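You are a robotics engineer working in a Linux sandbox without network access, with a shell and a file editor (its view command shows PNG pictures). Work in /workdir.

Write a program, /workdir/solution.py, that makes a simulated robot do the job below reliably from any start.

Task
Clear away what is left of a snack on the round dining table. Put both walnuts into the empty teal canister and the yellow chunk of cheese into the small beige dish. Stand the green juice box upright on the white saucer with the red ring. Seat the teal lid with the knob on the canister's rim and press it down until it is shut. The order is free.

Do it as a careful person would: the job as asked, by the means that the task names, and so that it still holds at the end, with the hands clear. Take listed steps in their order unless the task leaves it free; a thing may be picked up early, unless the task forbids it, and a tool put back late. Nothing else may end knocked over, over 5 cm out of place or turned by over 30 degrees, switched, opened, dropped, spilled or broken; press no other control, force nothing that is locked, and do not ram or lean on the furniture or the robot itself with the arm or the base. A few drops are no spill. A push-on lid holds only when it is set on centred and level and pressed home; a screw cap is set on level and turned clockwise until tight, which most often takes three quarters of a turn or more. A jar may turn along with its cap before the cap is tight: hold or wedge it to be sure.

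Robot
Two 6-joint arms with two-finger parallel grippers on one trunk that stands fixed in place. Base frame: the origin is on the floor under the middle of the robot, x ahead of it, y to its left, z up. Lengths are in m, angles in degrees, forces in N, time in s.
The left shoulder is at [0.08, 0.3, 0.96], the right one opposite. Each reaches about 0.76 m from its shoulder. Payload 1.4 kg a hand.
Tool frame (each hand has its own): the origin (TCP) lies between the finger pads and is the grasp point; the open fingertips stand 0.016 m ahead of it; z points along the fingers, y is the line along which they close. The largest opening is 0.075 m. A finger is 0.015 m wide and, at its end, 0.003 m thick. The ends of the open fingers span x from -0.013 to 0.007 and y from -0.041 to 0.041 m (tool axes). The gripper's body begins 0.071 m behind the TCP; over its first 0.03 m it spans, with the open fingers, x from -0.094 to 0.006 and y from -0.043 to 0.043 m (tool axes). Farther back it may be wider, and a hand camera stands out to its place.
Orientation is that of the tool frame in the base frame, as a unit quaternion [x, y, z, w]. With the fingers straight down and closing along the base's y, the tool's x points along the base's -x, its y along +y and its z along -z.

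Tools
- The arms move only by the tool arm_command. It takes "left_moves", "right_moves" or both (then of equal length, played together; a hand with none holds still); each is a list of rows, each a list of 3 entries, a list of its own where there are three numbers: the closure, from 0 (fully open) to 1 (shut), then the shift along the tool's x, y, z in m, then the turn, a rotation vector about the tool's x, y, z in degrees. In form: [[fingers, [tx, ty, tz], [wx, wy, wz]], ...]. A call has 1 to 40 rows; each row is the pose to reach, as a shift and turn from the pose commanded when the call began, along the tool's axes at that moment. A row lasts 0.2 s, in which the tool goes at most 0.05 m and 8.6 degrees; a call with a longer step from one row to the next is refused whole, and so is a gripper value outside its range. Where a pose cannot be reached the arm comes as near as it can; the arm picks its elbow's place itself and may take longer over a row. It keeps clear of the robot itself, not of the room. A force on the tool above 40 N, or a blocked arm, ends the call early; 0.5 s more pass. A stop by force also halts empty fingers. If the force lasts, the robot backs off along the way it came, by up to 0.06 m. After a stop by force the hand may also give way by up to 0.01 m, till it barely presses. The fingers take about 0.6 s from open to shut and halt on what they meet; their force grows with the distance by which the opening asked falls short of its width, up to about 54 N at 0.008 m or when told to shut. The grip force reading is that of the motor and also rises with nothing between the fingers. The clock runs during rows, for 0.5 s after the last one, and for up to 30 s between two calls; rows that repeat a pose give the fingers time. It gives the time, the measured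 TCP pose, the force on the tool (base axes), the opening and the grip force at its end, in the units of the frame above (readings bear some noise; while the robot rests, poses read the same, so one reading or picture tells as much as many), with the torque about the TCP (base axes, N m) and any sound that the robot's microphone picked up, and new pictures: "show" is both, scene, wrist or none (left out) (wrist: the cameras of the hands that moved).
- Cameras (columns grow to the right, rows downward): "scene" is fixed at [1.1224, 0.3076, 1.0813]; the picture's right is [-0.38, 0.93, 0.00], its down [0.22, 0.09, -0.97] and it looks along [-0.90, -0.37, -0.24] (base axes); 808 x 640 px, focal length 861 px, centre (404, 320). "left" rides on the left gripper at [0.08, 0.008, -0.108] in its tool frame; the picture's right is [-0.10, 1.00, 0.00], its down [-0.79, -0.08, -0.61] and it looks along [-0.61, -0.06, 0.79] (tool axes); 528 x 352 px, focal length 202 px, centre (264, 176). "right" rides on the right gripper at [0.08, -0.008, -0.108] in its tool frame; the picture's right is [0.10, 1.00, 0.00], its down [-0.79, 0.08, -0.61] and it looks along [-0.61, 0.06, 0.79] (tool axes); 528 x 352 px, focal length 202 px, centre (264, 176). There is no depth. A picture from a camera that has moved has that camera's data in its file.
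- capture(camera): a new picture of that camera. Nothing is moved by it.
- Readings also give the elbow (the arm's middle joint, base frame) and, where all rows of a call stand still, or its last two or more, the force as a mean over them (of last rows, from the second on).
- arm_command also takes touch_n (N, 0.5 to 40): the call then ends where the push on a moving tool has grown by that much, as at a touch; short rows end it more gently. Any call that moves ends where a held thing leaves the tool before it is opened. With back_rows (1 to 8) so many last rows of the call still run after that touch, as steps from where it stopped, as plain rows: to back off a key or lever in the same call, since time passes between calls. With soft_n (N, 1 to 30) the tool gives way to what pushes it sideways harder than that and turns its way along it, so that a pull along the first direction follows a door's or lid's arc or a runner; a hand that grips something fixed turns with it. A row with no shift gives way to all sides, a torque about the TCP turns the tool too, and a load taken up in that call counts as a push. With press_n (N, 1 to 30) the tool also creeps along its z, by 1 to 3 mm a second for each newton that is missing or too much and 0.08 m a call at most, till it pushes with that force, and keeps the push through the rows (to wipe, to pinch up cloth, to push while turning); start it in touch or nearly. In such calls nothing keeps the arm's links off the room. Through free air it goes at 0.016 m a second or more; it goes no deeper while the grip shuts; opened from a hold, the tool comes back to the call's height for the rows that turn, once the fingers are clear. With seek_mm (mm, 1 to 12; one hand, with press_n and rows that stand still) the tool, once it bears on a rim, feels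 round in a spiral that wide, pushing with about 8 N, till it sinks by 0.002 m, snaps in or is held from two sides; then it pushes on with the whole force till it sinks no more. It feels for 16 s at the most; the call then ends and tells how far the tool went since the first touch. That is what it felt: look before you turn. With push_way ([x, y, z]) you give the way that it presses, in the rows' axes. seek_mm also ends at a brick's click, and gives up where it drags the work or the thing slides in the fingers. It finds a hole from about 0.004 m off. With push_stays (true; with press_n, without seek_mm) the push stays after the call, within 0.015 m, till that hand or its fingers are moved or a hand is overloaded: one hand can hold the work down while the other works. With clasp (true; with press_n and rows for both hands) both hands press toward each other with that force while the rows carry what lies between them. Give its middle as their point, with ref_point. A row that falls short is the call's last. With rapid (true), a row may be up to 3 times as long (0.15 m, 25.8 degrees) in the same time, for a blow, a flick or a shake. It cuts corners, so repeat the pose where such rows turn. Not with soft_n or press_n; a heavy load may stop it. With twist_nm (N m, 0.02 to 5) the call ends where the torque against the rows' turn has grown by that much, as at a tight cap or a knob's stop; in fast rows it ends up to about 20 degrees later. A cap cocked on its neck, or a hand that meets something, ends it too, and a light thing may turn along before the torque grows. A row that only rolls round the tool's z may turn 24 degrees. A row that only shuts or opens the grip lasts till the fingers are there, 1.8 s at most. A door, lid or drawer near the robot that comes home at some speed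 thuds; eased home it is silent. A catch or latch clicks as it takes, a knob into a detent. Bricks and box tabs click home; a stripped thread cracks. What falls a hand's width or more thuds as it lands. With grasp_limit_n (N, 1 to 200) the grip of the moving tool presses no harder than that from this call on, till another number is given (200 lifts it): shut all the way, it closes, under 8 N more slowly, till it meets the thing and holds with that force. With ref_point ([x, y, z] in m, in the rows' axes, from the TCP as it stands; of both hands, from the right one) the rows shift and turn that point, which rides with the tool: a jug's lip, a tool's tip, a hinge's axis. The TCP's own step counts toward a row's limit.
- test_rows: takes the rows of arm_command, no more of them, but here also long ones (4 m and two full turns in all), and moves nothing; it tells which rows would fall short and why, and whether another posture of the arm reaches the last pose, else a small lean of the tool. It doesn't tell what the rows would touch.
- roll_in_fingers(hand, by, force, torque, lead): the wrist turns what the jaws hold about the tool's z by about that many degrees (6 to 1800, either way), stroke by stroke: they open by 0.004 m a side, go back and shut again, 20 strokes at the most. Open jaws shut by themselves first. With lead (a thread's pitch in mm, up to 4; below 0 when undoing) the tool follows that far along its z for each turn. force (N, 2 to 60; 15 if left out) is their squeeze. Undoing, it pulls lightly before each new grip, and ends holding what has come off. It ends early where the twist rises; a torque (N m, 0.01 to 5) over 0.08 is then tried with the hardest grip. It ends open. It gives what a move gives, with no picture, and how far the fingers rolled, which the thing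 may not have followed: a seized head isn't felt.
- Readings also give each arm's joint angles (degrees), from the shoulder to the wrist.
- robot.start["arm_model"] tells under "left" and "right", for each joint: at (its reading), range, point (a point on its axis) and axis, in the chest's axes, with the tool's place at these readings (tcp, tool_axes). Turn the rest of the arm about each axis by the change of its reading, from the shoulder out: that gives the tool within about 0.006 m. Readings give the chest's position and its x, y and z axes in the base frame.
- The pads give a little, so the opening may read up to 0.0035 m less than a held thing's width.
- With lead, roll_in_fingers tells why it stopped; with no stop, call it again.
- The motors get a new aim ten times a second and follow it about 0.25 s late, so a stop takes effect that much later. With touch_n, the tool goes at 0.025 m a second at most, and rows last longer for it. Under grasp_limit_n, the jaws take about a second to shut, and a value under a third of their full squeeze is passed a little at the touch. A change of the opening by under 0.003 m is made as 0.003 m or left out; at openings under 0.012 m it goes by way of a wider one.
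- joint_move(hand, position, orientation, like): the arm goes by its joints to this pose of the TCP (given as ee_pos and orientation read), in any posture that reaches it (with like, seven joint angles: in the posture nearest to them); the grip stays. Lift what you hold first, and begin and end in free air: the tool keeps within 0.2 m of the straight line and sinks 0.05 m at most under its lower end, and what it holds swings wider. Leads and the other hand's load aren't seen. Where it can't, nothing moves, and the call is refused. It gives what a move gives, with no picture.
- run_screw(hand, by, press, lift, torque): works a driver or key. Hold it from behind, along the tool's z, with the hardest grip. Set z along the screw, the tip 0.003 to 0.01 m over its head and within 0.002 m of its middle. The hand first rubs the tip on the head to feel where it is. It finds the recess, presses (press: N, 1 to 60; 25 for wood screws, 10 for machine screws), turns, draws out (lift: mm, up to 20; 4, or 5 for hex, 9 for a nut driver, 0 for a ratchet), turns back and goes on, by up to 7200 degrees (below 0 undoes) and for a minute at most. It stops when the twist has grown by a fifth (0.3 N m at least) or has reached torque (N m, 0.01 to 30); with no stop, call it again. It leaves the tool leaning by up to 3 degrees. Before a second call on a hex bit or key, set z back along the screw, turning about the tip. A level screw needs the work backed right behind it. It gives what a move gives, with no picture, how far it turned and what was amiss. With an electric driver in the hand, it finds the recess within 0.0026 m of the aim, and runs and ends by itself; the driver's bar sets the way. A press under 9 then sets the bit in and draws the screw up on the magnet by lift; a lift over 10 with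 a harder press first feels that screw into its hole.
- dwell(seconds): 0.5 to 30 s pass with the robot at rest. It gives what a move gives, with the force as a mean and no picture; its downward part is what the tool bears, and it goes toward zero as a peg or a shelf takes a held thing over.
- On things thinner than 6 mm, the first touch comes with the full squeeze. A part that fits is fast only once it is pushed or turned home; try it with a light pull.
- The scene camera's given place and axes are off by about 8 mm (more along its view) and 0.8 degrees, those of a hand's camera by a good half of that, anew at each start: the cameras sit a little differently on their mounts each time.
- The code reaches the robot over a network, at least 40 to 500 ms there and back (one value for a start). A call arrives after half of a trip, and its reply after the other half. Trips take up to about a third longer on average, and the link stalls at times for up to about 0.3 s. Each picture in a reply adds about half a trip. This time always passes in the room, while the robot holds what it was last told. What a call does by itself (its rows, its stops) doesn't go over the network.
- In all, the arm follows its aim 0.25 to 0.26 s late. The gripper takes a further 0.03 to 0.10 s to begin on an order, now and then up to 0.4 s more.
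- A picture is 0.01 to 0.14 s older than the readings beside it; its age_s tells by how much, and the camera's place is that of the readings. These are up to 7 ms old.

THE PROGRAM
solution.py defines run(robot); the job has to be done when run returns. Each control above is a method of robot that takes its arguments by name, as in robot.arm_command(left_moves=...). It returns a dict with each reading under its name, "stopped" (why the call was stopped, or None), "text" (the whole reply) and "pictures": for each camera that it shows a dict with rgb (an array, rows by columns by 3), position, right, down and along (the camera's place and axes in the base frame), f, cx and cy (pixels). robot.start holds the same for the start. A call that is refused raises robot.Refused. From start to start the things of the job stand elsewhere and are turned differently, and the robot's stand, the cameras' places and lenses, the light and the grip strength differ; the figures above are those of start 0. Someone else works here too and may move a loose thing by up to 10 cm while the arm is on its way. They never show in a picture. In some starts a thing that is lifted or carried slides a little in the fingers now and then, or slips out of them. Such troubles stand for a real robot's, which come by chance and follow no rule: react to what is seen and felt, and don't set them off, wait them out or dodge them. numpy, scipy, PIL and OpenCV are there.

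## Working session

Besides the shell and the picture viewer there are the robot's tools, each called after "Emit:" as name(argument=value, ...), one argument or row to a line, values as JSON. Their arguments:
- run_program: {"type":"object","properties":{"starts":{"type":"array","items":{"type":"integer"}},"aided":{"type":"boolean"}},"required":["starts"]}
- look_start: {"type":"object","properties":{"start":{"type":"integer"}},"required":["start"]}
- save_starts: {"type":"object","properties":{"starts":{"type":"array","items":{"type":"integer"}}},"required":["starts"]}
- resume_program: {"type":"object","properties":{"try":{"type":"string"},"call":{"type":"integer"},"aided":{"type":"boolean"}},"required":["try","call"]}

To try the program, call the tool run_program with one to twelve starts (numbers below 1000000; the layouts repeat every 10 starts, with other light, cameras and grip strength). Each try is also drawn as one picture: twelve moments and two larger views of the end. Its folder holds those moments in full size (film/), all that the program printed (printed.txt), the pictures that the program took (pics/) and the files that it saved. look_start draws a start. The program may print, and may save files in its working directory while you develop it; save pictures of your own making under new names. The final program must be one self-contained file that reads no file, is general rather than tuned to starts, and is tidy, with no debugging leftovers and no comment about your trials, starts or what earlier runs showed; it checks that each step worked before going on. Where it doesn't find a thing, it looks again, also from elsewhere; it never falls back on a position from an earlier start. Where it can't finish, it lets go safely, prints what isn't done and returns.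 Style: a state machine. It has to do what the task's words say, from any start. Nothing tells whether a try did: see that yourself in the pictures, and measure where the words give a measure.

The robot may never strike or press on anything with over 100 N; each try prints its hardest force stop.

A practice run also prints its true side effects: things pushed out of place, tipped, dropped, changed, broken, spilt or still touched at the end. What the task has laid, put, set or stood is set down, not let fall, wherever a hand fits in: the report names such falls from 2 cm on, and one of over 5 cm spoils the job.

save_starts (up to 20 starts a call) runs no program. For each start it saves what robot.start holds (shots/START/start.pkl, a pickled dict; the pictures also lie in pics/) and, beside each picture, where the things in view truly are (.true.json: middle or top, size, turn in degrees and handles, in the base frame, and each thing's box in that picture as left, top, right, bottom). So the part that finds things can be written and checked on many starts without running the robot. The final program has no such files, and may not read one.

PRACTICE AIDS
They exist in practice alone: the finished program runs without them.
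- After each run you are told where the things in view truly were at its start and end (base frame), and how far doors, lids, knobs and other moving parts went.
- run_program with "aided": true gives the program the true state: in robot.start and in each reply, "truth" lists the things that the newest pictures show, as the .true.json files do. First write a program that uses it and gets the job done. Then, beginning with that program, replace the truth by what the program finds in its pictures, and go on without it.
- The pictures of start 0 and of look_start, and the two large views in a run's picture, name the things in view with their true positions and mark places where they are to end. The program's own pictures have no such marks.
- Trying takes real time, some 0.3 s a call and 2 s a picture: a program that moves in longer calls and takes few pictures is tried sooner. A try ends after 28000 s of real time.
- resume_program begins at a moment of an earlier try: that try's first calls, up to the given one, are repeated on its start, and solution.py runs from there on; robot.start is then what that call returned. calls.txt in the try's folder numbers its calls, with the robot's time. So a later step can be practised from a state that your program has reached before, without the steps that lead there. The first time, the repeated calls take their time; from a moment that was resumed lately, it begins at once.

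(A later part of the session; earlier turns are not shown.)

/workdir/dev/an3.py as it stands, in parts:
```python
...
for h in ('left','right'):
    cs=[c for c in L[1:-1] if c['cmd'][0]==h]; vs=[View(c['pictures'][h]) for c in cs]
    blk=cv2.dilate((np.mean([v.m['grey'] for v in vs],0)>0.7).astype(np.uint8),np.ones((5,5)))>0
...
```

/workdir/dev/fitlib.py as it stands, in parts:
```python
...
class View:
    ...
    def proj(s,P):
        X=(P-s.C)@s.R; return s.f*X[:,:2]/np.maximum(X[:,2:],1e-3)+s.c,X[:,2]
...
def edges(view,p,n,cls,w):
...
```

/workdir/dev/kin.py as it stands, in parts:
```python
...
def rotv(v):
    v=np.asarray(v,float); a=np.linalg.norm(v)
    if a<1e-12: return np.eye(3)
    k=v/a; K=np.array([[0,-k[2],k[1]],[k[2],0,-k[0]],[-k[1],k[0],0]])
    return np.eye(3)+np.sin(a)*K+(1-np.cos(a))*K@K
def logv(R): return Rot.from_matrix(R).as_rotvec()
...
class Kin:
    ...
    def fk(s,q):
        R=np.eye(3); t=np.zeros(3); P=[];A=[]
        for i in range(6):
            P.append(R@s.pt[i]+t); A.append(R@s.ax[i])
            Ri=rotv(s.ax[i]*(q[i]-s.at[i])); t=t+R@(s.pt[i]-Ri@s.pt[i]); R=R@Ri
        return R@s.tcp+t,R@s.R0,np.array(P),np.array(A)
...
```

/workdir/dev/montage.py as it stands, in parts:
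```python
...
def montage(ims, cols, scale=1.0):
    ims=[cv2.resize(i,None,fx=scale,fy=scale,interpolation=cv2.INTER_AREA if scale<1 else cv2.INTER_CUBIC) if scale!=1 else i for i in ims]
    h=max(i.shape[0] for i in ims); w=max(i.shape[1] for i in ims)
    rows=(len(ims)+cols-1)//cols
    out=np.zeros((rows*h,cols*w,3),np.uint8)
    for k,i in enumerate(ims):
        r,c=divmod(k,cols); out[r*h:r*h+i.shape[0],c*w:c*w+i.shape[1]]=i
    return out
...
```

```bash
cd /workdir; cat > dev/an4.py <<'EOF'
import sys,pickle; sys.path.insert(0,'dev')
from kin import *
np.set_printoptions(precision=2,suppress=True,linewidth=200)
L=pickle.load(open(sys.argv[1]+'/log.pkl','rb'))
for h in ('left','right'):
    D=[d for d in L[1:] if d['h']==h]; prev=None; k=Kin(L[0],h)
    for i,d in enumerate(D[:16 if h=='left' else 11]):
        qm=np.array(d['r'][h+'_joint angles'])[J]; qc=np.degrees(d['q'])
        if prev is not None: print(h[0],d['n'],'ask',qc-prev,'lag',qc-qm,'later',np.array(d['r2'][h+'_joint angles'])[J]-qm if 'r2' in d else '', 'F',d['r'][h+'_force'])
        prev=np.array((d.get('r2') or d['r'])[h+'_joint angles'])[J]
    A=[];prev=None
    for d in D:
        qm=np.array(d['r'][h+'_joint angles'])[J]; qc=np.degrees(d['q'])
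        if prev is not None: A.append((qc-prev,qc-qm))
        prev=np.array((d.get('r2') or d['r'])[h+'_joint angles'])[J]
    A=np.array(A)
    for j in range(6):
        a,l=A[:,0,j],A[:,1,j]; print(j,'pos',np.round([l[a>1].mean(),l[a>1].std()],2),'neg',np.round([l[a<-1].mean(),l[a<-1].std()],2))
EOF
python3 dev/an4.py runs/006_start1
```

```text
l 6 ask [ 0.9  -5.29  3.24  0.9  -4.98  6.99] lag [ 0.2  -0.69  0.44  0.3  -0.48  0.39] later [0. 0. 0. 0. 0. 0.] F [5.0, -0.7, 0.3]
l 3 ask [ 6.13 -8.91 12.95 -8.81  9.13 -2.77] lag [ 0.03 -0.81  0.65 -0.61  0.23 -0.47] later  F [6.3, -1.8, 1.0]
l 1 ask [-0.4   1.26 -1.96  0.98  0.34 -1.04] lag [-0.1   0.56 -0.36 -0.02  0.34 -0.34] later  F [-4.8, 1.7, -1.6]
l 1 ask [-0.19  0.73 -0.66  0.21  0.48 -0.2 ] lag [-0.19  0.43 -0.36 -0.09  0.38 -0.2 ] later [ 0.   0.  -0.1  0.   0.   0. ] F [-3.0, 1.3, -2.5]
l 2 ask [-3.59  1.25  0.81 -2.84 -2.22 -0.13] lag [-0.19  0.65  0.31 -0.44 -0.22 -0.13] later  F [-0.1, -1.0, 1.5]
l 6 ask [ -5.78  19.26 -25.07  12.99  -1.01  -0.38] lag [ 0.02  0.66 -0.67  0.59 -0.11 -0.08] later  F [-8.0, 1.1, -2.8]
l 6 ask [ -0.1  -10.66  13.25  -2.81   3.94  -4.65] lag [-0.   -0.86  0.65 -0.31  0.44 -0.25] later [-0.1  0.   0.   0.   0.   0. ] F [4.0, -1.8, 1.5]
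l 1 ask [ 0.43 -0.26  0.34 -0.48 -0.91  0.13] lag [ 0.13 -0.36  0.34 -0.48 -0.41  0.03] later  F [0.5, 1.7, -0.6]
l 2 ask [ 0.13  0.01 -0.09 -0.34 -0.29  0.04] lag [ 0.03  0.01 -0.09 -0.34 -0.29  0.04] later  F [-1.9, 0.4, -0.5]
l 1 ask [ 2.96 -2.74  5.13 -5.   -0.72 -0.28] lag [-0.04 -0.74  0.43 -0.4  -0.42 -0.18] later [0. 0. 0. 0. 0. 0.] F [6.9, -1.7, 1.1]
l 3 ask [  3.37  15.76 -23.71  10.28  -3.63   4.97] lag [ 0.07  0.66 -0.51  0.28 -0.33  0.37] later  F [-8.3, 3.1, -3.0]
l 6 ask [-6.19  2.2  -5.29  9.67 -4.36 -9.91] lag [-0.39  0.6  -0.39  0.37 -0.56 -0.71] later  F [-8.6, 1.5, -2.4]
l 1 ask [-0.51  0.18  0.95 -0.75 -0.73  0.19] lag [-0.51  0.18  0.35 -0.05 -0.63 -0.01] later [0.  0.  0.1 0.  0.  0. ] F [2.4, -1.1, 1.6]
l 1 ask [-0.3  -0.67  1.52 -1.   -0.6   0.58] lag [-0.3  -0.47  0.12 -0.1  -0.4   0.18] later  F [10.0, -1.8, 1.9]
l 2 ask [ 0.98 -5.49  9.73 -7.78  0.4   2.47] lag [ 0.18 -1.19  1.03 -0.88  0.3   0.37] later  F [5.2, 0.3, 1.0]
0 pos [0.06 0.1 ] neg [-0.24  0.11]
1 pos [0.66 0.17] neg [-0.77  0.17]
2 pos [0.49 0.26] neg [-0.61  0.22]
3 pos [0.37 0.19] neg [-0.46  0.22]
4 pos [0.28 0.16] neg [-0.33  0.12]
5 pos [0.27 0.1 ] neg [-0.49  0.14]
r 6 ask [  4.54 -13.12  20.31 -12.69   6.5   -4.06] lag [ 0.24 -0.42  0.21 -0.19  0.3  -0.26] later [0. 0. 0. 0. 0. 0.] F [5.8, -0.2, 2.2]
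r 6 ask [ -8.62  16.27 -24.33  13.45 -14.27  -5.79] lag [-0.12  0.87 -0.93  0.65 -0.27 -0.29] later  F [-7.1, -0.3, -1.5]
r 2 ask [ 0.66  0.4  -0.46  0.48  0.84  0.5 ] lag [ 0.26  0.2   0.04 -0.02  0.34  0.3 ] later  F [-1.3, -0.7, -0.7]
r 1 ask [0.32 0.19 0.02 0.03 0.35 0.77] lag [ 0.32  0.19  0.22 -0.37  0.35  0.47] later [0.  0.1 0.  0.  0.1 0. ] F [4.6, -0.2, 1.3]
r 2 ask [ 2.82  0.88 -0.52 -2.18  4.53  6.03] lag [ 0.22  0.58 -0.52 -0.38  0.33  0.43] later  F [-5.7, -2.1, -0.4]
r 3 ask [ 4.38  2.41 -8.14 11.19 -1.02  4.61] lag [ 0.28  0.81 -0.94  0.69 -0.22  0.41] later  F [-5.4, -2.6, -1.4]
r 3 ask [ -3.78  -5.53   8.49 -13.24   6.44  -7.81] lag [-0.18 -0.93  0.89 -0.94  0.24 -0.21] later [0. 0. 0. 0. 0. 0.] F [7.0, 3.1, 2.4]
r 1 ask [ 0.46 -2.42  3.47 -2.26 -0.03  1.01] lag [ 0.16 -0.72  0.57 -0.66  0.07  0.11] later  F [8.2, 1.6, 1.7]
r 2 ask [ 0.31 -0.94  1.07 -0.79  0.14  0.28] lag [ 0.31 -0.64  0.47 -0.49  0.14  0.28] later  F [7.2, 1.2, 3.0]
r 2 ask [-0.94 -3.57  4.03  0.24 -1.49  2.09] lag [-0.34 -0.57  0.13  0.04 -0.49  0.19] later [0. 0. 0. 0. 0. 0.] F [-0.4, 0.3, -1.3]
0 pos [0.17 0.1 ] neg [-0.1   0.13]
1 pos [0.62 0.25] neg [-0.71  0.22]
2 pos [0.43 0.33] neg [-0.63  0.35]
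3 pos [0.5  0.17] neg [-0.45  0.25]
4 pos [0.26 0.09] neg [-0.28  0.16]
5 pos [0.34 0.16] neg [-0.25  0.11]
```

```bash
cd /workdir
cat > dev/fing.py <<'EOF'
import sys,pickle; sys.path.insert(0,'dev')
from fitlib import *; from montage import montage
np.set_printoptions(precision=2,suppress=True,linewidth=200)
def nominal(h):
    s=1 if h=='left' else -1
    al=np.array([-0.6093,-s*0.0600,0.7907]); ri=np.array([-s*0.0977,0.9952,0]); al/=np.linalg.norm(al); ri-=al*(ri@al); ri/=np.linalg.norm(ri)
    return np.array([0.0798,s*0.0079,-0.1079]),np.c_[ri,np.cross(al,ri),al]
# (x, y beyond the inner face, z)
Vx=np.array([[0.013,0.033,-0.056],[0.011,0.022,-0.036],[0.008,0.010,-0.012],[0.005,0.003,0.014],[0.003,0.002,0.016],[-0.006,0,0.016],[-0.025,0,-0.002],[-0.045,0,-0.022],[-0.065,0,-0.034]])
segs=[(0,1,8),(1,2,8),(2,3,8),(4,5,2),(5,6,6),(6,7,6),(7,8,5)]
Wt=np.array([np.eye(len(Vx))[a]*(1-t)+np.eye(len(Vx))[b]*t for a,b,n in segs for t in (np.arange(n)+.5)/n]); SA=np.array([(a,b) for a,b,n in segs for _ in range(n)])
V=[]
for s in range(80):
    st=pickle.load(open(f'shots/{s}/start.pkl','rb'))
    for h in ('left','right'):
        v=View(st['pictures'][h]); v.C0,v.R0=nominal(h); v.C,v.R=v.C0.copy(),v.R0.copy(); v.h=h; v.s=s
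        v.m={'grey':(np.abs(v.u)<0.14)&(np.abs(v.v)<0.16)&(v.l<0.5)}; v.u=v.u.astype(np.float16); v.v=v.l=None; V.append(v)
def meas(v,w):
    out=[]
    for sg in (1,-1):
        P=(Vx+[0,0.0375,0])*[1,sg,1]; X=Wt@P; p,z=v.proj(X); pv,_=v.proj(P); d=pv[SA[:,1]]-pv[SA[:,0]]; d/=np.linalg.norm(d,axis=1)[:,None]
        n=np.c_[-d[:,1],d[:,0]]*sg; e,ok=edges(v,p,n,'grey',w); out.append((X[ok],e[ok],n[ok],Wt[ok],np.full(ok.sum(),sg)))
    return [np.concatenate([o[i] for o in out]) for i in range(5)]
V0=Vx.copy(); sdv=np.full(Vx.shape,0.01); sdv[5:,1]=0.0001; sdv[4:6,2]=0.0001
for rep,w in enumerate((24,20,14,10,6,4,3,3,3,3,3,3)):
    nv=Vx.size; S=np.diag(1/sdv.ravel()**2); b=(Vx-V0).ravel()/sdv.ravel()**2; keep=[]; rs=[]
    for v in V:
        X,e,n,W,sg=meas(v,w); p,z=v.proj(X); r=((p-e)*n).sum(1); Xc=(X-v.C)@v.R
        gw=v.f*np.c_[n/z[:,None],-(n*Xc[:,:2]).sum(1)/z**2]@v.R.T
        Jc=np.c_[-gw,np.cross(gw,X-v.C)]; gl=gw*np.c_[np.ones(len(X)),sg,np.ones(len(X))]; Jv=(W[:,:,None]*gl[:,None,:]).reshape(len(X),nv)
        s=max(0.5,w/5); wt=1/(1+(r/s)**2)/s**2; pr=np.r_[[1/0.004**2]*3,[1/0.007**2]*3]; cur=np.r_[v.C-v.C0,logv(v.R@v.R0.T)]
        A=np.linalg.inv((Jc*wt[:,None]).T@Jc+np.diag(pr)); B=(Jc*wt[:,None]).T@Jv; gc=Jc.T@(wt*r)+pr*cur
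        S+=(Jv*wt[:,None]).T@Jv-B.T@A@B; b+=Jv.T@(wt*r)-B.T@A@gc; keep.append((A,B,gc)); rs.append(np.median(np.abs(r))); v.n=len(r)
    dv=-np.linalg.solve(S,b)*(rep>1); Vx+=dv.reshape(Vx.shape)
    for v,(A,B,gc) in zip(V,keep):
        d=-A@(gc+B@dv); v.C=v.C+d[:3]; v.R=rotv(d[3:])@v.R; v.cov=A
print(np.round(Vx*1e3,1).tolist(),'res',np.percentile(rs,[50,90,100]),'n',np.percentile([v.n for v in V],[0,10,50]))
for h in ('left','right'):
    E=np.array([np.r_[(v.C-v.C0)*1e3,np.degrees(logv(v.R@v.R0.T))] for v in V if v.h==h]); print(h,'mean',E.mean(0),'sd',E.std(0),'max',np.abs(E).max(0),'start0',E[0])
print('post sd',np.sqrt(np.diag(V[0].cov))*np.r_[[1e3]*3,[57.3]*3])
ims=[]
for v in [V[i] for i in (0,1,117,np.argmax(rs))]:
    im=cv2.resize(v.rgb.astype(np.uint8)[100:300,60:480,::-1],None,fx=2,fy=2,interpolation=cv2.INTER_CUBIC).copy()
    for sg in (1,-1): cv2.polylines(im,[np.round(((v.proj((Vx+[0,0.0375,0])*[1,sg,1])[0]-[60,100]+.5)*2-.5)*16).astype(np.int32)],False,(0,255,0),1,cv2.LINE_AA,4)
    ims.append(im)
cv2.imwrite('dev/m1.png',montage(ims,2))
EOF
python3 dev/fing.py
```

```text
[[8.6, 27.5, -54.4], [10.5, 23.6, -62.5], [8.0, 6.1, -13.3], [7.0, 2.0, 13.9], [3.2, 0.0, 16.0], [-4.8, -0.1, 15.9], [-17.4, -0.2, 0.9], [-41.3, 0.4, -32.7], [-53.7, 0.1, -51.5]] res [0.14 0.19 0.29] n [41. 58. 63.]
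left mean [-0.62 -0.29  1.02 -0.08 -0.01  0.07] sd [3.78 2.59 4.46 0.25 0.2  0.15] max [10.06  7.48 15.59  0.64  0.42  0.48] start0 [-0.19 -1.82 -0.46 -0.01  0.39 -0.16]
right mean [ 0.58  0.55  0.34  0.15  0.03 -0.12] sd [3.59 2.68 4.72 0.24 0.23 0.14] max [ 8.86  8.72 13.19  0.84  0.62  0.47] start0 [-3.42 -0.12  3.67  0.06  0.41  0.01]
post sd [0.39 0.87 0.47 0.2  0.23 0.31]
```

View /workdir/dev/m1.png

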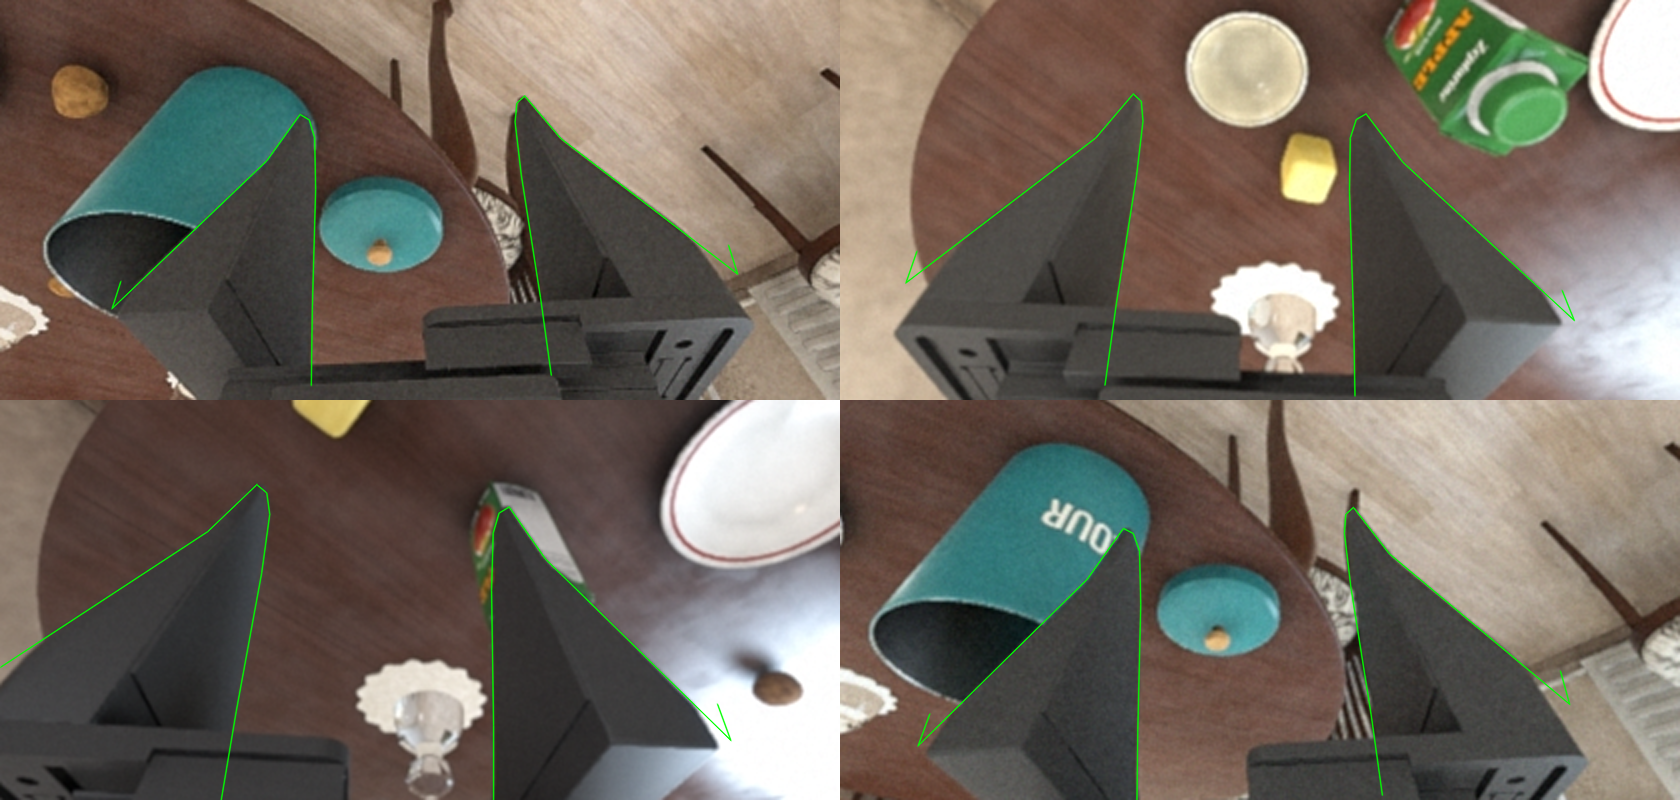

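```bash
cd /workdir; python3 - <<'EOF'
import re
s=open('dev/fing.py').read()
s=s.replace("Vx=np.array([[0.013,0.033,-0.056],[0.011,0.022,-0.036],[0.008,0.010,-0.012],[0.005,0.003,0.014],[0.003,0.002,0.016],[-0.006,0,0.016],[-0.025,0,-0.002],[-0.045,0,-0.022],[-0.065,0,-0.034]])","Vx=np.array([[0.010,0.020,-0.050],[0.009,0.012,-0.030],[0.008,0.006,-0.012],[0.007,0.002,0.014],[0.003,0.001,0.016],[-0.005,0,0.016],[-0.018,0,0.0],[-0.034,0,-0.020],[-0.05,0,-0.034]])")
s=s.replace("sdv[4:6,2]=0.0001","sdv[:,2]=0.0001").replace("(6,7,6),(7,8,5)","(6,7,6)")
open('dev/fing.py','w').write(s)
EOF
python3 dev/fing.py
python3 - <<'EOF'
import sys,pickle; sys.path.insert(0,'/workdir/dev')
from fitlib import *
np.set_printoptions(precision=2,suppress=True,linewidth=200)
L=pickle.load(open('/workdir/runs/002_start0/log.pkl','rb'))
for h in ('left','right'):
    k=Kin(L[0],h); E=[];G=[]
    for c in [c for c in L[1:-1] if c['cmd'][0]==h]:
        r=c['move']; qm=np.radians(np.array(r[h+'_joint angles'])[J]); pm=np.array(r[h+'_ee_pos']); Rm=Rot.from_quat(r[h+'_orientation']).as_matrix()
        pf,Rf,_,_=k.fk(qm); pic=c['pictures'][h]; v=View(pic)
        E.append(np.r_[Rm.T@(pf-pm),Rm.T@(pic['position']-pm),Rf.T@(pic['position']-pf)]*1e3)
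        G.append(np.r_[np.median(v.rgb[295:330,200:330].reshape(-1,3),0),np.median(v.rgb[v.m['table']],0)])
    print(h,'sd fk-ee, cam-ee, cam-fk',np.std(E,0)); print(' grey/table mean',np.mean(G,0),'sd',np.std(G,0), 'start',np.median(L[0]['pictures'][h]['rgb'][295:330,200:330].reshape(-1,3),0))
EOF
```

```text
[[7.9, 21.6, -50.0], [7.7, 13.5, -30.0], [7.1, 6.7, -12.1], [6.7, 2.3, 14.0], [3.2, -0.0, 16.0], [-5.0, -0.1, 16.0], [-18.8, -0.1, 0.0], [-33.3, 0.3, -20.0], [-50.0, 0.0, -34.0]] res [0.11 0.17 0.24] n [56. 69. 76.]
left mean [-0.67 -0.16  1.24  0.01  0.02  0.02] sd [3.83 2.63 4.45 0.25 0.21 0.13] max [10.26  7.66 15.67  0.64  0.54  0.39] start0 [-0.2  -1.39 -0.37  0.07  0.4  -0.02]
right mean [ 0.68  0.43  0.58  0.07 -0.   -0.08] sd [3.65 2.71 4.72 0.24 0.23 0.12] max [ 8.98  8.7  13.22  0.75  0.58  0.4 ] start0 [-3.43 -0.23  3.66 -0.01  0.44  0.05]
post sd [0.39 0.9  0.43 0.19 0.22 0.32]
left sd fk-ee, cam-ee, cam-fk [0.28 0.24 0.29 0.6  0.38 0.4  0.6  0.43 0.34]
 grey/table mean [ 61.41  59.55  57.27 103.55  71.14  59.18] sd [5.18 5.18 5.28 6.04 4.5  3.98] start [62. 59. 56.]
right sd fk-ee, cam-ee, cam-fk [0.26 0.2  0.22 0.46 0.51 0.5  0.5  0.53 0.54]
 grey/table mean [ 66.23  63.86  60.73 110.41  78.09  65.82] sd [5.16 5.26 5.27 8.26 5.93 5.3 ] start [75. 72. 69.]
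```

```bash
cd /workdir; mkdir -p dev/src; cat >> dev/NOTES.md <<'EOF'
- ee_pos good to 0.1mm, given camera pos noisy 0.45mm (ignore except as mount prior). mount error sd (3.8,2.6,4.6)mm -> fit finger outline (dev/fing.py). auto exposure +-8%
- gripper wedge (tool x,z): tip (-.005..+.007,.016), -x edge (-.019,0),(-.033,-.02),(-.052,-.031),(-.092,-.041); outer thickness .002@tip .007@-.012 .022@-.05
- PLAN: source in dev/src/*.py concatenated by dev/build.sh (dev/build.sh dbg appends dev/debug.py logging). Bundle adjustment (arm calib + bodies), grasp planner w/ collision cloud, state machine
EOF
cat > dev/src/00_head.py <<'EOF'
"""Clear a snack from the round dining table with two arms.

The walnuts go into the canister, the cheese into the dish, the juice box onto
the saucer, and the lid is pressed onto the canister.

The hand cameras find the things by fitting their outlines. The same outlines,
with the table's edge and the fingers, calibrate each arm and camera while the
robot works. A state machine picks one job at a time, looks before it grips and
before it lets go, and checks each result.
"""

from dataclasses import dataclass, field
from enum import Enum, auto
from itertools import product

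import cv2
import numpy as np
from scipy.spatial.transform import Rotation

TABLE_Z = 0.74
TABLE_RADIUS = 0.493
FULL_GAP = 0.075
UP = np.array([0.0, 0.0, 1.0])
EYE = np.eye(3)


# ---------------------------------------------------------------- geometry

def cross(a, b):
    """Cross product along the last axis; quicker than numpy's on small arrays."""
    return a[..., [1, 2, 0]] * b[..., [2, 0, 1]] - a[..., [2, 0, 1]] * b[..., [1, 2, 0]]


def turn(vector):
    """Rotation matrix of a rotation vector."""
    return cv2.Rodrigues(np.asarray(vector, float))[0]


def turn_vector(matrix):
    return Rotation.from_matrix(matrix).as_rotvec()


def make_pose(position, rotation=EYE):
    pose = np.eye(4)
    pose[:3, :3], pose[:3, 3] = rotation, position
    return pose


def inverse(pose):
    return make_pose(-pose[:3, :3].T @ pose[:3, 3], pose[:3, :3].T)


def transform(pose, points):
    return points @ pose[:3, :3].T + pose[:3, 3]


def shifted(pose, shift):
    return make_pose(pose[:3, 3] + shift, pose[:3, :3])


def nudged(pose, step):
    """The pose after a shift and a turn about its own origin, both in base axes."""
    return make_pose(pose[:3, 3] + step[:3], turn(step[3:]) @ pose[:3, :3])


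def step_between(start, end):
    return np.r_[end[:3, 3] - start[:3, 3], turn_vector(end[:3, :3] @ start[:3, :3].T)]


def on_table(x, y, yaw=0.0):
    return make_pose([x, y, TABLE_Z], turn(UP * yaw))


def tool_pose(position, yaw, tilt):
    """Fingers down, leaning forward by tilt and facing along yaw."""
    fingers_down = np.diag([-1.0, 1.0, -1.0])
    return make_pose(position, turn(UP * yaw) @ turn([0, -tilt, 0]) @ fingers_down)


def yaw_of(pose):
    """Heading of a tool or thing, taken from its level y axis."""
    return np.arctan2(-pose[0, 1], pose[1, 1])


def lean_of(pose):
    """Angle between a thing's own z axis and the vertical."""
    return np.arccos(np.clip(pose[2, 2], -1, 1))


def wrapped(angle, period=2 * np.pi):
    return (angle + period / 2) % period - period / 2


def flat_distance(a, b):
    return np.linalg.norm(a[:2, 3] - b[:2, 3])


def lathe(profile, count=48):
    """Points of a body of revolution, from (radius, height) pairs."""
    angle = np.linspace(0, 2 * np.pi, count, endpoint=False)
    return np.vstack([np.c_[r * np.cos(angle), r * np.sin(angle), np.full(count, z)]
                      for r, z in profile])


def ball(count=240):
    index = np.arange(count) + 0.5
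    z = 1 - 2 * index / count
    angle = index * np.pi * (3 - np.sqrt(5))
    return np.c_[np.sqrt(1 - z * z) * np.cos(angle), np.sqrt(1 - z * z) * np.sin(angle), z]


def rounded_box(size, radius):
    """A box with rounded edges that stands on z = 0."""
    unit = ball()
    return unit * radius + np.sign(unit) * (np.array(size) / 2 - radius) + UP * size[2] / 2


def lattice(low, high, spacing):
    """Points that fill a box."""
    axes = [np.linspace(a, b, int(np.ceil((b - a) / spacing)) + 1) for a, b in zip(low, high)]
    return np.array(list(product(*axes)))


EOF
cat > dev/src/10_shapes.py <<'EOF'
# ------------------------------------------------------------------ shapes

@dataclass(eq=False)
class Part:
    """A convex piece of a thing whose outline shows against its surroundings."""
    points: np.ndarray
    colour: str
    roughness: float = 0.0004   # how far the real outline may stray from this one
    halo: float = 0.0           # pixels by which its edge seems to lie farther out


@dataclass(eq=False)
class Kind:
    """A sort of thing. Its frame has its origin under its middle, where it stands."""
    name: str
    parts: list
    fill: str               # colour of the pixels inside the first part's outline
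    radius: float
    height: float
    period: float = 0.0     # turn after which it looks the same; 0 where it is round


def carton_points():
    corners = [(x * 0.0238, y * 0.0182) for x, y in product((-1, 1), repeat=2)]
    return np.array([(x, y, z) for x, y in corners for z in (0.0, 0.106)])


TABLE = Kind("table", [Part(lathe([(TABLE_RADIUS - 0.002, 0), (TABLE_RADIUS + 0.002, -0.007)], 180),
                            "wood", 0.003)], "wood", TABLE_RADIUS, 0.0)
CANISTER = Kind("canister", [Part(lathe([(0.051, 0), (0.053, 0.002), (0.053, 0.1345)], 64), "teal"),
                             Part(lathe([(0.0518, 0.1345)], 64), "steel", 0.0006)],
                "tin", 0.053, 0.135)
JUICE = Kind("juice box", [Part(carton_points(), "carton", 0.0008),
                           Part(lathe([(0.0135, 0.111), (0.013, 0.121)], 24), "green")],
             "carton", 0.031, 0.121, np.pi)
LID = Kind("lid", [Part(lathe([(0.0558, 0), (0.0558, 0.015), (0.050, 0.020), (0.03, 0.024)], 64), "teal"),
                   Part(ball() * [0.011, 0.011, 0.006] + UP * 0.038, "beech")],
           "teal", 0.056, 0.044)
SAUCER = Kind("saucer", [Part(lathe([(0.068, 0.0162)], 64), "pale", halo=0.5)], "pale", 0.068, 0.018)
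DISH = Kind("dish", [Part(lathe([(0.036, 0.0308)]), "pale", halo=0.3)], "pale", 0.036, 0.031)
DOILY = Kind("doily", [Part(lathe([(0.058, 0.002)]), "pale", 0.004)], "pale", 0.045, 0.09)
CHEESE = Kind("cheese", [Part(rounded_box([0.034, 0.031, 0.041], 0.005), "yellow")],
              "yellow", 0.022, 0.041, np.pi)
WALNUT = Kind("walnut", [Part(ball() * [0.0193, 0.0155, 0.0148] + UP * 0.0148, "nut", 0.0008)],
              "nut", 0.019, 0.029, np.pi)
KINDS = (CANISTER, JUICE, LID, SAUCER, CHEESE, WALNUT, DISH, DOILY)
SAUCER_RING = (0.0595, 0.0135)      # radius and height of the red ring

# A finger's outline as its hand's camera sees it: x, y beyond the inner face, z.
FINGER_OUTLINE = np.array([
    (0.0079, 0.0216, -0.050), (0.0077, 0.0135, -0.030), (0.0071, 0.0067, -0.012),
    (0.0067, 0.0023, 0.014), (0.0032, 0.0, 0.016), (-0.005, 0.0, 0.016),
    (-0.0188, 0.0, 0.0), (-0.0333, 0.0, -0.020)])
# A finger's sections: z, least x, greatest x, thickness.
FINGER_SECTIONS = np.array([
    (-0.070, -0.094, 0.010, 0.027), (-0.052, -0.094, 0.010, 0.025), (-0.041, -0.092, 0.009, 0.019),
    (-0.031, -0.052, 0.008, 0.014), (-0.020, -0.035, 0.008, 0.010), (0.0, -0.019, 0.007, 0.005),
    (0.016, -0.005, 0.006, 0.002)])


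def finger_points(gap, sign):
    """Points on the edges of one finger, in the tool frame."""
    points = []
    for z in np.linspace(-0.070, 0.016, 16):
        low, high, thick = (np.interp(z, FINGER_SECTIONS[:, 0], FINGER_SECTIONS[:, k]) for k in (1, 2, 3))
        for x in np.linspace(low, high, 2 + int((high - low) / 0.018)):
            points += [(x, gap / 2, z), (x, gap / 2 + thick, z)]
    return np.array(points) * [1, sign, 1]


GRIPPER_BODY = lattice((-0.094, -0.044, -0.101), (0.008, 0.044, -0.071), 0.018)
WRIST = np.vstack([lathe([(0.032, z) for z in np.linspace(-0.20, -0.11, 6)], 12) + [-0.044, 0, 0],
                   lattice((-0.125, -0.033, -0.205), (-0.075, 0.033, -0.135), 0.025)])
CAMERA_STALK = np.vstack([lattice((-0.01, -0.012, -0.118), (0.07, 0.012, -0.108), 0.02),
                          ball(30) * 0.026 + [0.086, 0, -0.114]])


EOF
cat > dev/src/20_vision.py <<'EOF'
# ------------------------------------------------------------------ vision

def colour_masks(rgb):
    """Masks of the colours of the things, white-balanced on the gripper's grey body."""
    smooth = cv2.GaussianBlur(rgb, (0, 0), 0.8)
    rows, columns = smooth.shape[:2]
    body = smooth[int(0.84 * rows):int(0.94 * rows), int(0.38 * columns):int(0.62 * columns)]
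    level = np.log((smooth + 3) / (np.median(body.reshape(-1, 3), axis=0) + 3))
    light = level[..., 1]
    red, blue = level[..., 0] - light, level[..., 2] - light
    masks = {
        "teal": (red < -0.22) & (blue > 0.4 * red) & (light > -0.25),
        "steel": (red < 0.12) & (blue > -0.15) & (light < 0.15) & ((light < -0.25) | (red > -0.22)),
        "green": (red < -0.15) & (blue <= 0.4 * red) & (blue < -0.15),
        "yellow": (blue < -0.3) & (red > -0.1) & (red < -0.36 * blue) & (light > 0.3),
        "nut": (blue < -0.26) & (red >= -0.36 * blue) & (red < -blue),
        "beech": (blue < -0.17) & (red > 0.1) & (red < -1.3 * blue) & (light > 0.35),
        "pale": (light > 0.5) & (np.abs(red) < 0.16) & (blue > -0.3),
        "wood": (red > 0.17) & (red >= -1.3 * blue) & (light < 0.6),
        "grey": (np.abs(red) < 0.14) & (np.abs(blue) < 0.16) & (light < 0.5),
    }
    masks["tin"] = masks["teal"] | masks["steel"]
    masks["carton"] = filled_hulls(masks["green"])
    return {name: mask.astype(np.float32) for name, mask in masks.items()}, red


def filled_hulls(mask):
    """The mask with each of its patches grown to its convex hull, print and labels included."""
    joined = cv2.morphologyEx(mask.astype(np.uint8), cv2.MORPH_CLOSE, np.ones((7, 7), np.uint8))
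    filled = np.zeros_like(joined)
    for contour in cv2.findContours(joined, cv2.RETR_EXTERNAL, cv2.CHAIN_APPROX_SIMPLE)[0]:
        cv2.fillConvexPoly(filled, cv2.convexHull(contour), 1)
    return filled > 0


class Camera:
    def __init__(self, pose, focal, centre):
        self.pose, self.focal, self.centre = pose, focal, centre

    def project(self, points):
        """Pixels and depths of points."""
        local = (points - self.pose[:3, 3]) @ self.pose[:3, :3]
        return self.focal * local[:, :2] / np.maximum(local[:, 2:], 1e-3) + self.centre, local[:, 2]

    def on_plane(self, pixels, height):
        """Where the pixels' rays meet a level plane; far away where they miss it."""
        rays = np.c_[(pixels - self.centre) / self.focal, np.ones(len(pixels))] @ self.pose[:3, :3].T
        return self.pose[:3, 3] + rays * ((height - self.pose[2, 3]) / np.minimum(rays[:, 2], -1e-3))[:, None]

    def outline(self, points, most=60):
        """Points on the outline of a convex shape, with their pixels and outward normals."""
        pixels, depth = self.project(points)
        ahead = np.flatnonzero(depth > 0.02)
        if len(ahead) < 3:
            return np.zeros((0, 3)), np.zeros((0, 2)), np.zeros((0, 2))
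        first = ahead[cv2.convexHull(pixels[ahead].astype(np.float32), returnPoints=False).ravel()]
        second = np.roll(first, -1)
        sides = pixels[second] - pixels[first]
        lengths = np.linalg.norm(sides, axis=1) + 1e-9
        near = np.abs(pixels[first] + sides / 2 - self.centre).max(axis=1) < 2 * self.centre[0]
        ends = np.r_[0, np.cumsum(lengths * near)]
        marks = np.arange(0, ends[-1], max(2.5, ends[-1] / most))
        side = np.searchsorted(ends, marks, "right") - 1
        a, b = first[side], second[side]
        share = (marks - ends[side]) / lengths[side]
        share = (share * depth[a] / (share * depth[a] + (1 - share) * depth[b]))[:, None]
        spots = points[a] * (1 - share) + points[b] * share
        return spots, self.project(spots)[0], np.c_[sides[side, 1], -sides[side, 0]] / lengths[side, None]


@dataclass
class Edges:
    """Edge pixels matched to points of a body's outline, which are given in its own frame."""
    points: np.ndarray
    pixels: np.ndarray
    normals: np.ndarray
    roughness: np.ndarray

    @staticmethod
    def joined(pieces):
        return Edges(*(np.concatenate(columns) for columns in zip(*pieces)))

    def errors(self, camera, pose, slack=0.0):
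        """Errors in pixels, their robust weights, and their slopes for steps of camera and body."""
        points = transform(pose, self.points)
        pixels, depth = camera.project(points)
        error = ((pixels - self.pixels) * self.normals).sum(axis=1)
        outward = ((pixels - camera.centre) * self.normals).sum(axis=1)
        slope = np.c_[camera.focal * self.normals, -outward] / depth[:, None] @ camera.pose[:3, :3].T
        spread = 0.5 ** 2 + (camera.focal * self.roughness / depth) ** 2 + slack ** 2
        weight = 1 / spread / (1 + error ** 2 / (2 * spread)) ** 2
        return (error, weight, -np.c_[slope, cross(points - camera.pose[:3, 3], slope)],
                np.c_[slope, cross(points - pose[:3, 3], slope)])


@dataclass(eq=False)
class Body:
    """A thing at one place: its best pose, and what is known of that without pictures."""
    kind: Kind
    pose: np.ndarray
    spread: np.ndarray      # standard deviations of a step from the anchor
    axes: np.ndarray = field(default_factory=EYE.copy)
    anchor: np.ndarray = None

    def __post_init__(self):
        self.anchor = self.pose.copy()

    def information(self):
        axes = np.kron(np.eye(2), self.axes)
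        return axes @ np.diag(self.spread ** -2.0) @ axes.T


def standing(kind, pose, spread=0.05):
    """A body that stands level at a known height."""
    return Body(kind, pose, np.array([spread, spread, 1e-5, 1e-5, 1e-5, 1.0 if kind.period else 1e-5]))


class View(Camera):
    """A picture from a hand's camera."""

    def __init__(self, picture, pose):
        super().__init__(pose, picture["f"], np.array([picture["cx"], picture["cy"]]) - 0.5)
        self.rgb = picture["rgb"].astype(np.float32)
        self.masks, self.redness = colour_masks(self.rgb)
        self.open = np.ones(self.redness.shape, np.float32)

    @staticmethod
    def sample(image, pixels):
        """Values of an image at pixels in an array of rows; zero outside the picture."""
        pixels = pixels.astype(np.float32)
        return cv2.remap(image, pixels[..., 0], pixels[..., 1], cv2.INTER_LINEAR)

    def area(self, points, margin=0):
        """Mask of the pixels that a convex shape covers."""
        mask = np.zeros(self.open.shape, np.uint8)
        pixels, depth = self.project(points)
        if (depth > 0.01).sum() > 2:
            hull = cv2.convexHull(np.round(pixels[depth > 0.01]).astype(np.int32))
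            cv2.fillConvexPoly(mask, hull, 1)
            if margin:
                cv2.polylines(mask, [hull], True, 1, 2 * margin)
        return mask > 0

    def hide_hand(self, tool, gap):
        for sign in (1, -1):
            finger = finger_points(gap, sign)
            finger = finger[finger[:, 0] > np.interp(finger[:, 2], [-0.07, -0.02, 0.016], [-0.03, -0.04, -0.01])]
            for piece in (finger[finger[:, 2] > -0.02], finger[finger[:, 2] < -0.01]):
                self.open[self.area(transform(tool, piece), 2)] = 0
        rail = lattice((-0.094, -0.05, -0.12), (0.01, 0.05, -0.053), 0.2)
        self.open[self.area(transform(tool, rail), 2)] = 0

    def hide(self, body, margin=3):
        for part in body.kind.parts:
            self.open[self.area(transform(body.pose, part.points), margin)] = 0

    def find_edges(self, pixels, normals, colour, reach):
        """Where the colour ends along each normal, and whether it clearly does."""
        steps = np.arange(-reach - 3, reach + 3.1, 0.5)
        lines = pixels[:, None] + steps[None, :, None] * normals[:, None]
        inside = self.sample(self.masks[colour], lines)
        middles = np.arange(6, len(steps) - 6)
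        kernel = np.r_[[0.2] * 4, 0.3, 0.1, 0, -0.1, -0.3, [-0.2] * 4]
        drop = np.lib.stride_tricks.sliding_window_view(inside, 13, axis=1) @ kernel
        best = np.argmax(drop - 0.15 * np.abs(steps[middles]) / reach, axis=1)
        rows = np.arange(len(pixels))
        window = lines[rows[:, None], middles[best, None] + np.arange(-6, 7)]
        rgb = self.sample(self.rgb, window)
        profile = np.einsum("nkc,nc->nk", rgb, rgb[:, 1:4].mean(axis=1) - rgb[:, -4:-1].mean(axis=1))
        fall = -np.diff(profile, axis=1)
        fall = np.maximum(fall - 0.4 * fall.max(axis=1, keepdims=True), 0)
        offset = fall @ (np.arange(12) - 5.5) / 2 / (fall.sum(axis=1) + 1e-9)
        clear = (drop[rows, best] > 0.75) & (self.sample(self.open, window).min(axis=1) > 0.9)
        return pixels + (steps[middles[best]] + offset)[:, None] * normals, clear

    def match(self, body, reach):
        pieces = [(np.zeros((0, 3)), np.zeros((0, 2)), np.zeros((0, 2)), np.zeros(0))]
        for part in body.kind.parts:
            spots, pixels, normals = self.outline(transform(body.pose, part.points),
                                                  150 if body.kind is TABLE else 60)
            if len(spots):
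                found, clear = self.find_edges(pixels, normals, part.colour, reach)
                pieces.append((transform(inverse(body.pose), spots[clear]),
                               (found - part.halo * normals)[clear], normals[clear],
                               np.full(clear.sum(), part.roughness)))
        return Edges.joined(pieces)

    def align(self, bodies, reach, camera_covariance=None, match=None):
        """Move the bodies, and the camera if it is uncertain, until the outlines lie on edges."""
        match = match or self.match
        expected = self.pose.copy()
        camera_information = np.eye(6) * 1e12 if camera_covariance is None else np.linalg.inv(camera_covariance)
        reaches = [r for r in (24, 16, 11, 7, 4) if r <= reach] + [3, 2]
        for width in reaches:
            edges = [match(body, width) for body in bodies]
            for _ in range(3):
                size = 6 + 6 * len(bodies)
                normal, gradient = np.zeros((size, size)), np.zeros(size)
                normal[:6, :6] = camera_information
                gradient[:6] = camera_information @ step_between(expected, self.pose)
                for index, (body, edge) in enumerate(zip(bodies, edges)):
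                    own = np.arange(6) + 6 + 6 * index
                    error, weight, by_camera, by_body = edge.errors(self, body.pose, (width - 2) / 3)
                    accumulate(normal, gradient, np.r_[:6, own], np.c_[by_camera, by_body], error, weight)
                    normal[np.ix_(own, own)] += body.information()
                    gradient[own] += body.information() @ step_between(body.anchor, body.pose)
                step = -np.linalg.solve(normal, gradient).reshape(-1, 6)
                self.pose = nudged(self.pose, step[0])
                for body, own_step in zip(bodies, step[1:]):
                    body.pose = nudged(body.pose, own_step)
        return normal

    def coverage(self, kind, pose):
        """Share of a thing's outline in view, and of its colour inside and just outside it."""
        _, pixels, normals = self.outline(transform(pose, kind.parts[0].points), 32)
        if len(pixels) < 6:
            return 0.0, 0.0, 0.0
        middle = pixels.mean(axis=0)
        size = np.linalg.norm(pixels - middle, axis=1).mean()
        rings = np.array([middle + share * (pixels - middle) for share in (0.3, 0.6, 0.85)]
                         + [pixels + max(2.5, share * size) * normals for share in (0.12, 0.3)])
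        seen = self.sample(self.open, rings)
        hits = self.sample(self.masks[kind.fill], rings) * seen
        return (seen[2:4].min(axis=0).mean(), hits[:3].sum() / (seen[:3].sum() + 2),
                hits[3:].sum() / (seen[3:].sum() + 2))

    def likeness(self, kind, pose):
        in_view, inside, outside = self.coverage(kind, pose)
        return (inside - outside) * min(1.0, 0.5 + in_view)

    def confirms(self, body, strict=False):
        """Whether the picture shows this body: its colour inside, and edges along its outline."""
        in_view, inside, outside = self.coverage(body.kind, body.pose)
        if in_view < (0.5 if strict else 0.3) or inside < 0.7 or inside - outside < 0.35:
            return False
        part = body.kind.parts[0]
        _, pixels, normals = self.outline(transform(body.pose, part.points))
        found, clear = self.find_edges(pixels, normals, part.colour, 4)
        depth = self.project(body.pose[None, :3, 3])[1][0]
        close = np.linalg.norm(found - pixels, axis=1) < 1.2 + self.focal * part.roughness / depth
        if (clear & close).mean() < (0.5 if strict else 0.3) * in_view:
            return False
        if body.kind in (SAUCER, DOILY):
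            return self.shows_red_ring(body.pose) == (body.kind is SAUCER)
        return True

    def shows_red_ring(self, pose):
        radius, height = SAUCER_RING
        rings = np.array([self.project(transform(pose, lathe([(radius + extra, height)])))[0]
                          for extra in (-0.015, -0.002, 0, 0.002)])
        seen = self.sample(self.open, rings).min(axis=0) > 0.9
        red = self.sample(self.redness, rings)
        pale = self.sample(self.masks["pale"], rings)[0] > 0.5
        line = (red[1:].max(axis=0) - red[0] > 0.08) & pale
        return (line & seen).sum() > 0.6 * max(seen.sum(), 10)

    def candidates(self, kind, table):
        """Likely poses on the table for a kind of thing, best first."""
        colour = "teal" if kind is CANISTER else kind.fill
        mask = cv2.erode((self.masks[colour] * self.open).astype(np.uint8), np.ones((3, 3), np.uint8))
        count, labels = cv2.connectedComponents(mask)
        shape = kind.parts[0].points
        found = []
        for label in range(1, count):
            pixels = np.argwhere(labels == label)[:, ::-1]
            if len(pixels) < 12:
                continue
            pixels = np.vstack([pixels.mean(axis=0), pixels[np.linspace(0, len(pixels) - 1, 60).astype(int)]])
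            spots = self.on_plane(pixels, TABLE_Z + (shape[:, 2].min() + shape[:, 2].max()) / 2)[:, :2]
            spots = spots[np.linalg.norm(spots - table.pose[:2, 3], axis=1) < TABLE_RADIUS]
            spots = spots[np.sort(np.unique(np.round(spots / (0.5 * kind.radius)), axis=0, return_index=True)[1])]
            scores = [self.likeness(kind, on_table(*spot)) for spot in spots]
            if scores and max(scores) > 0.15:
                found.append(self.climb(kind, spots[np.argmax(scores)]))
        return [pose for score, pose in sorted(found, key=lambda entry: -entry[0]) if score > 0.35]

    def climb(self, kind, spot):
        """Pattern search for the place and yaw at which a thing is most like the picture."""
        place = np.r_[spot, 0.0]
        score = self.likeness(kind, on_table(*place))
        for size in (0.4, 0.4, 0.2, 0.2, 0.1, 0.1):
            moves = [kind.radius * size * np.array([x, y, 0]) for x, y in product((-1, 0, 1), repeat=2) if x or y]
            moves += [UP * kind.period * k / 6 for k in range(1, 6) if kind.period]
            scores = [self.likeness(kind, on_table(*place + move)) for move in moves]
            if max(scores) > score:
                place, score = place + moves[np.argmax(scores)], max(scores)
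        return score, on_table(*place)

    def misfit(self, body):
        """Robust cost of a body's outline against the edges; a missing edge counts fully."""
        total = sum(len(self.outline(transform(body.pose, part.points))[0]) for part in body.kind.parts)
        error = self.match(body, 3).errors(self, body.pose)[0]
        return 1 - (1 / (1 + error ** 2)).sum() / max(total, 1)

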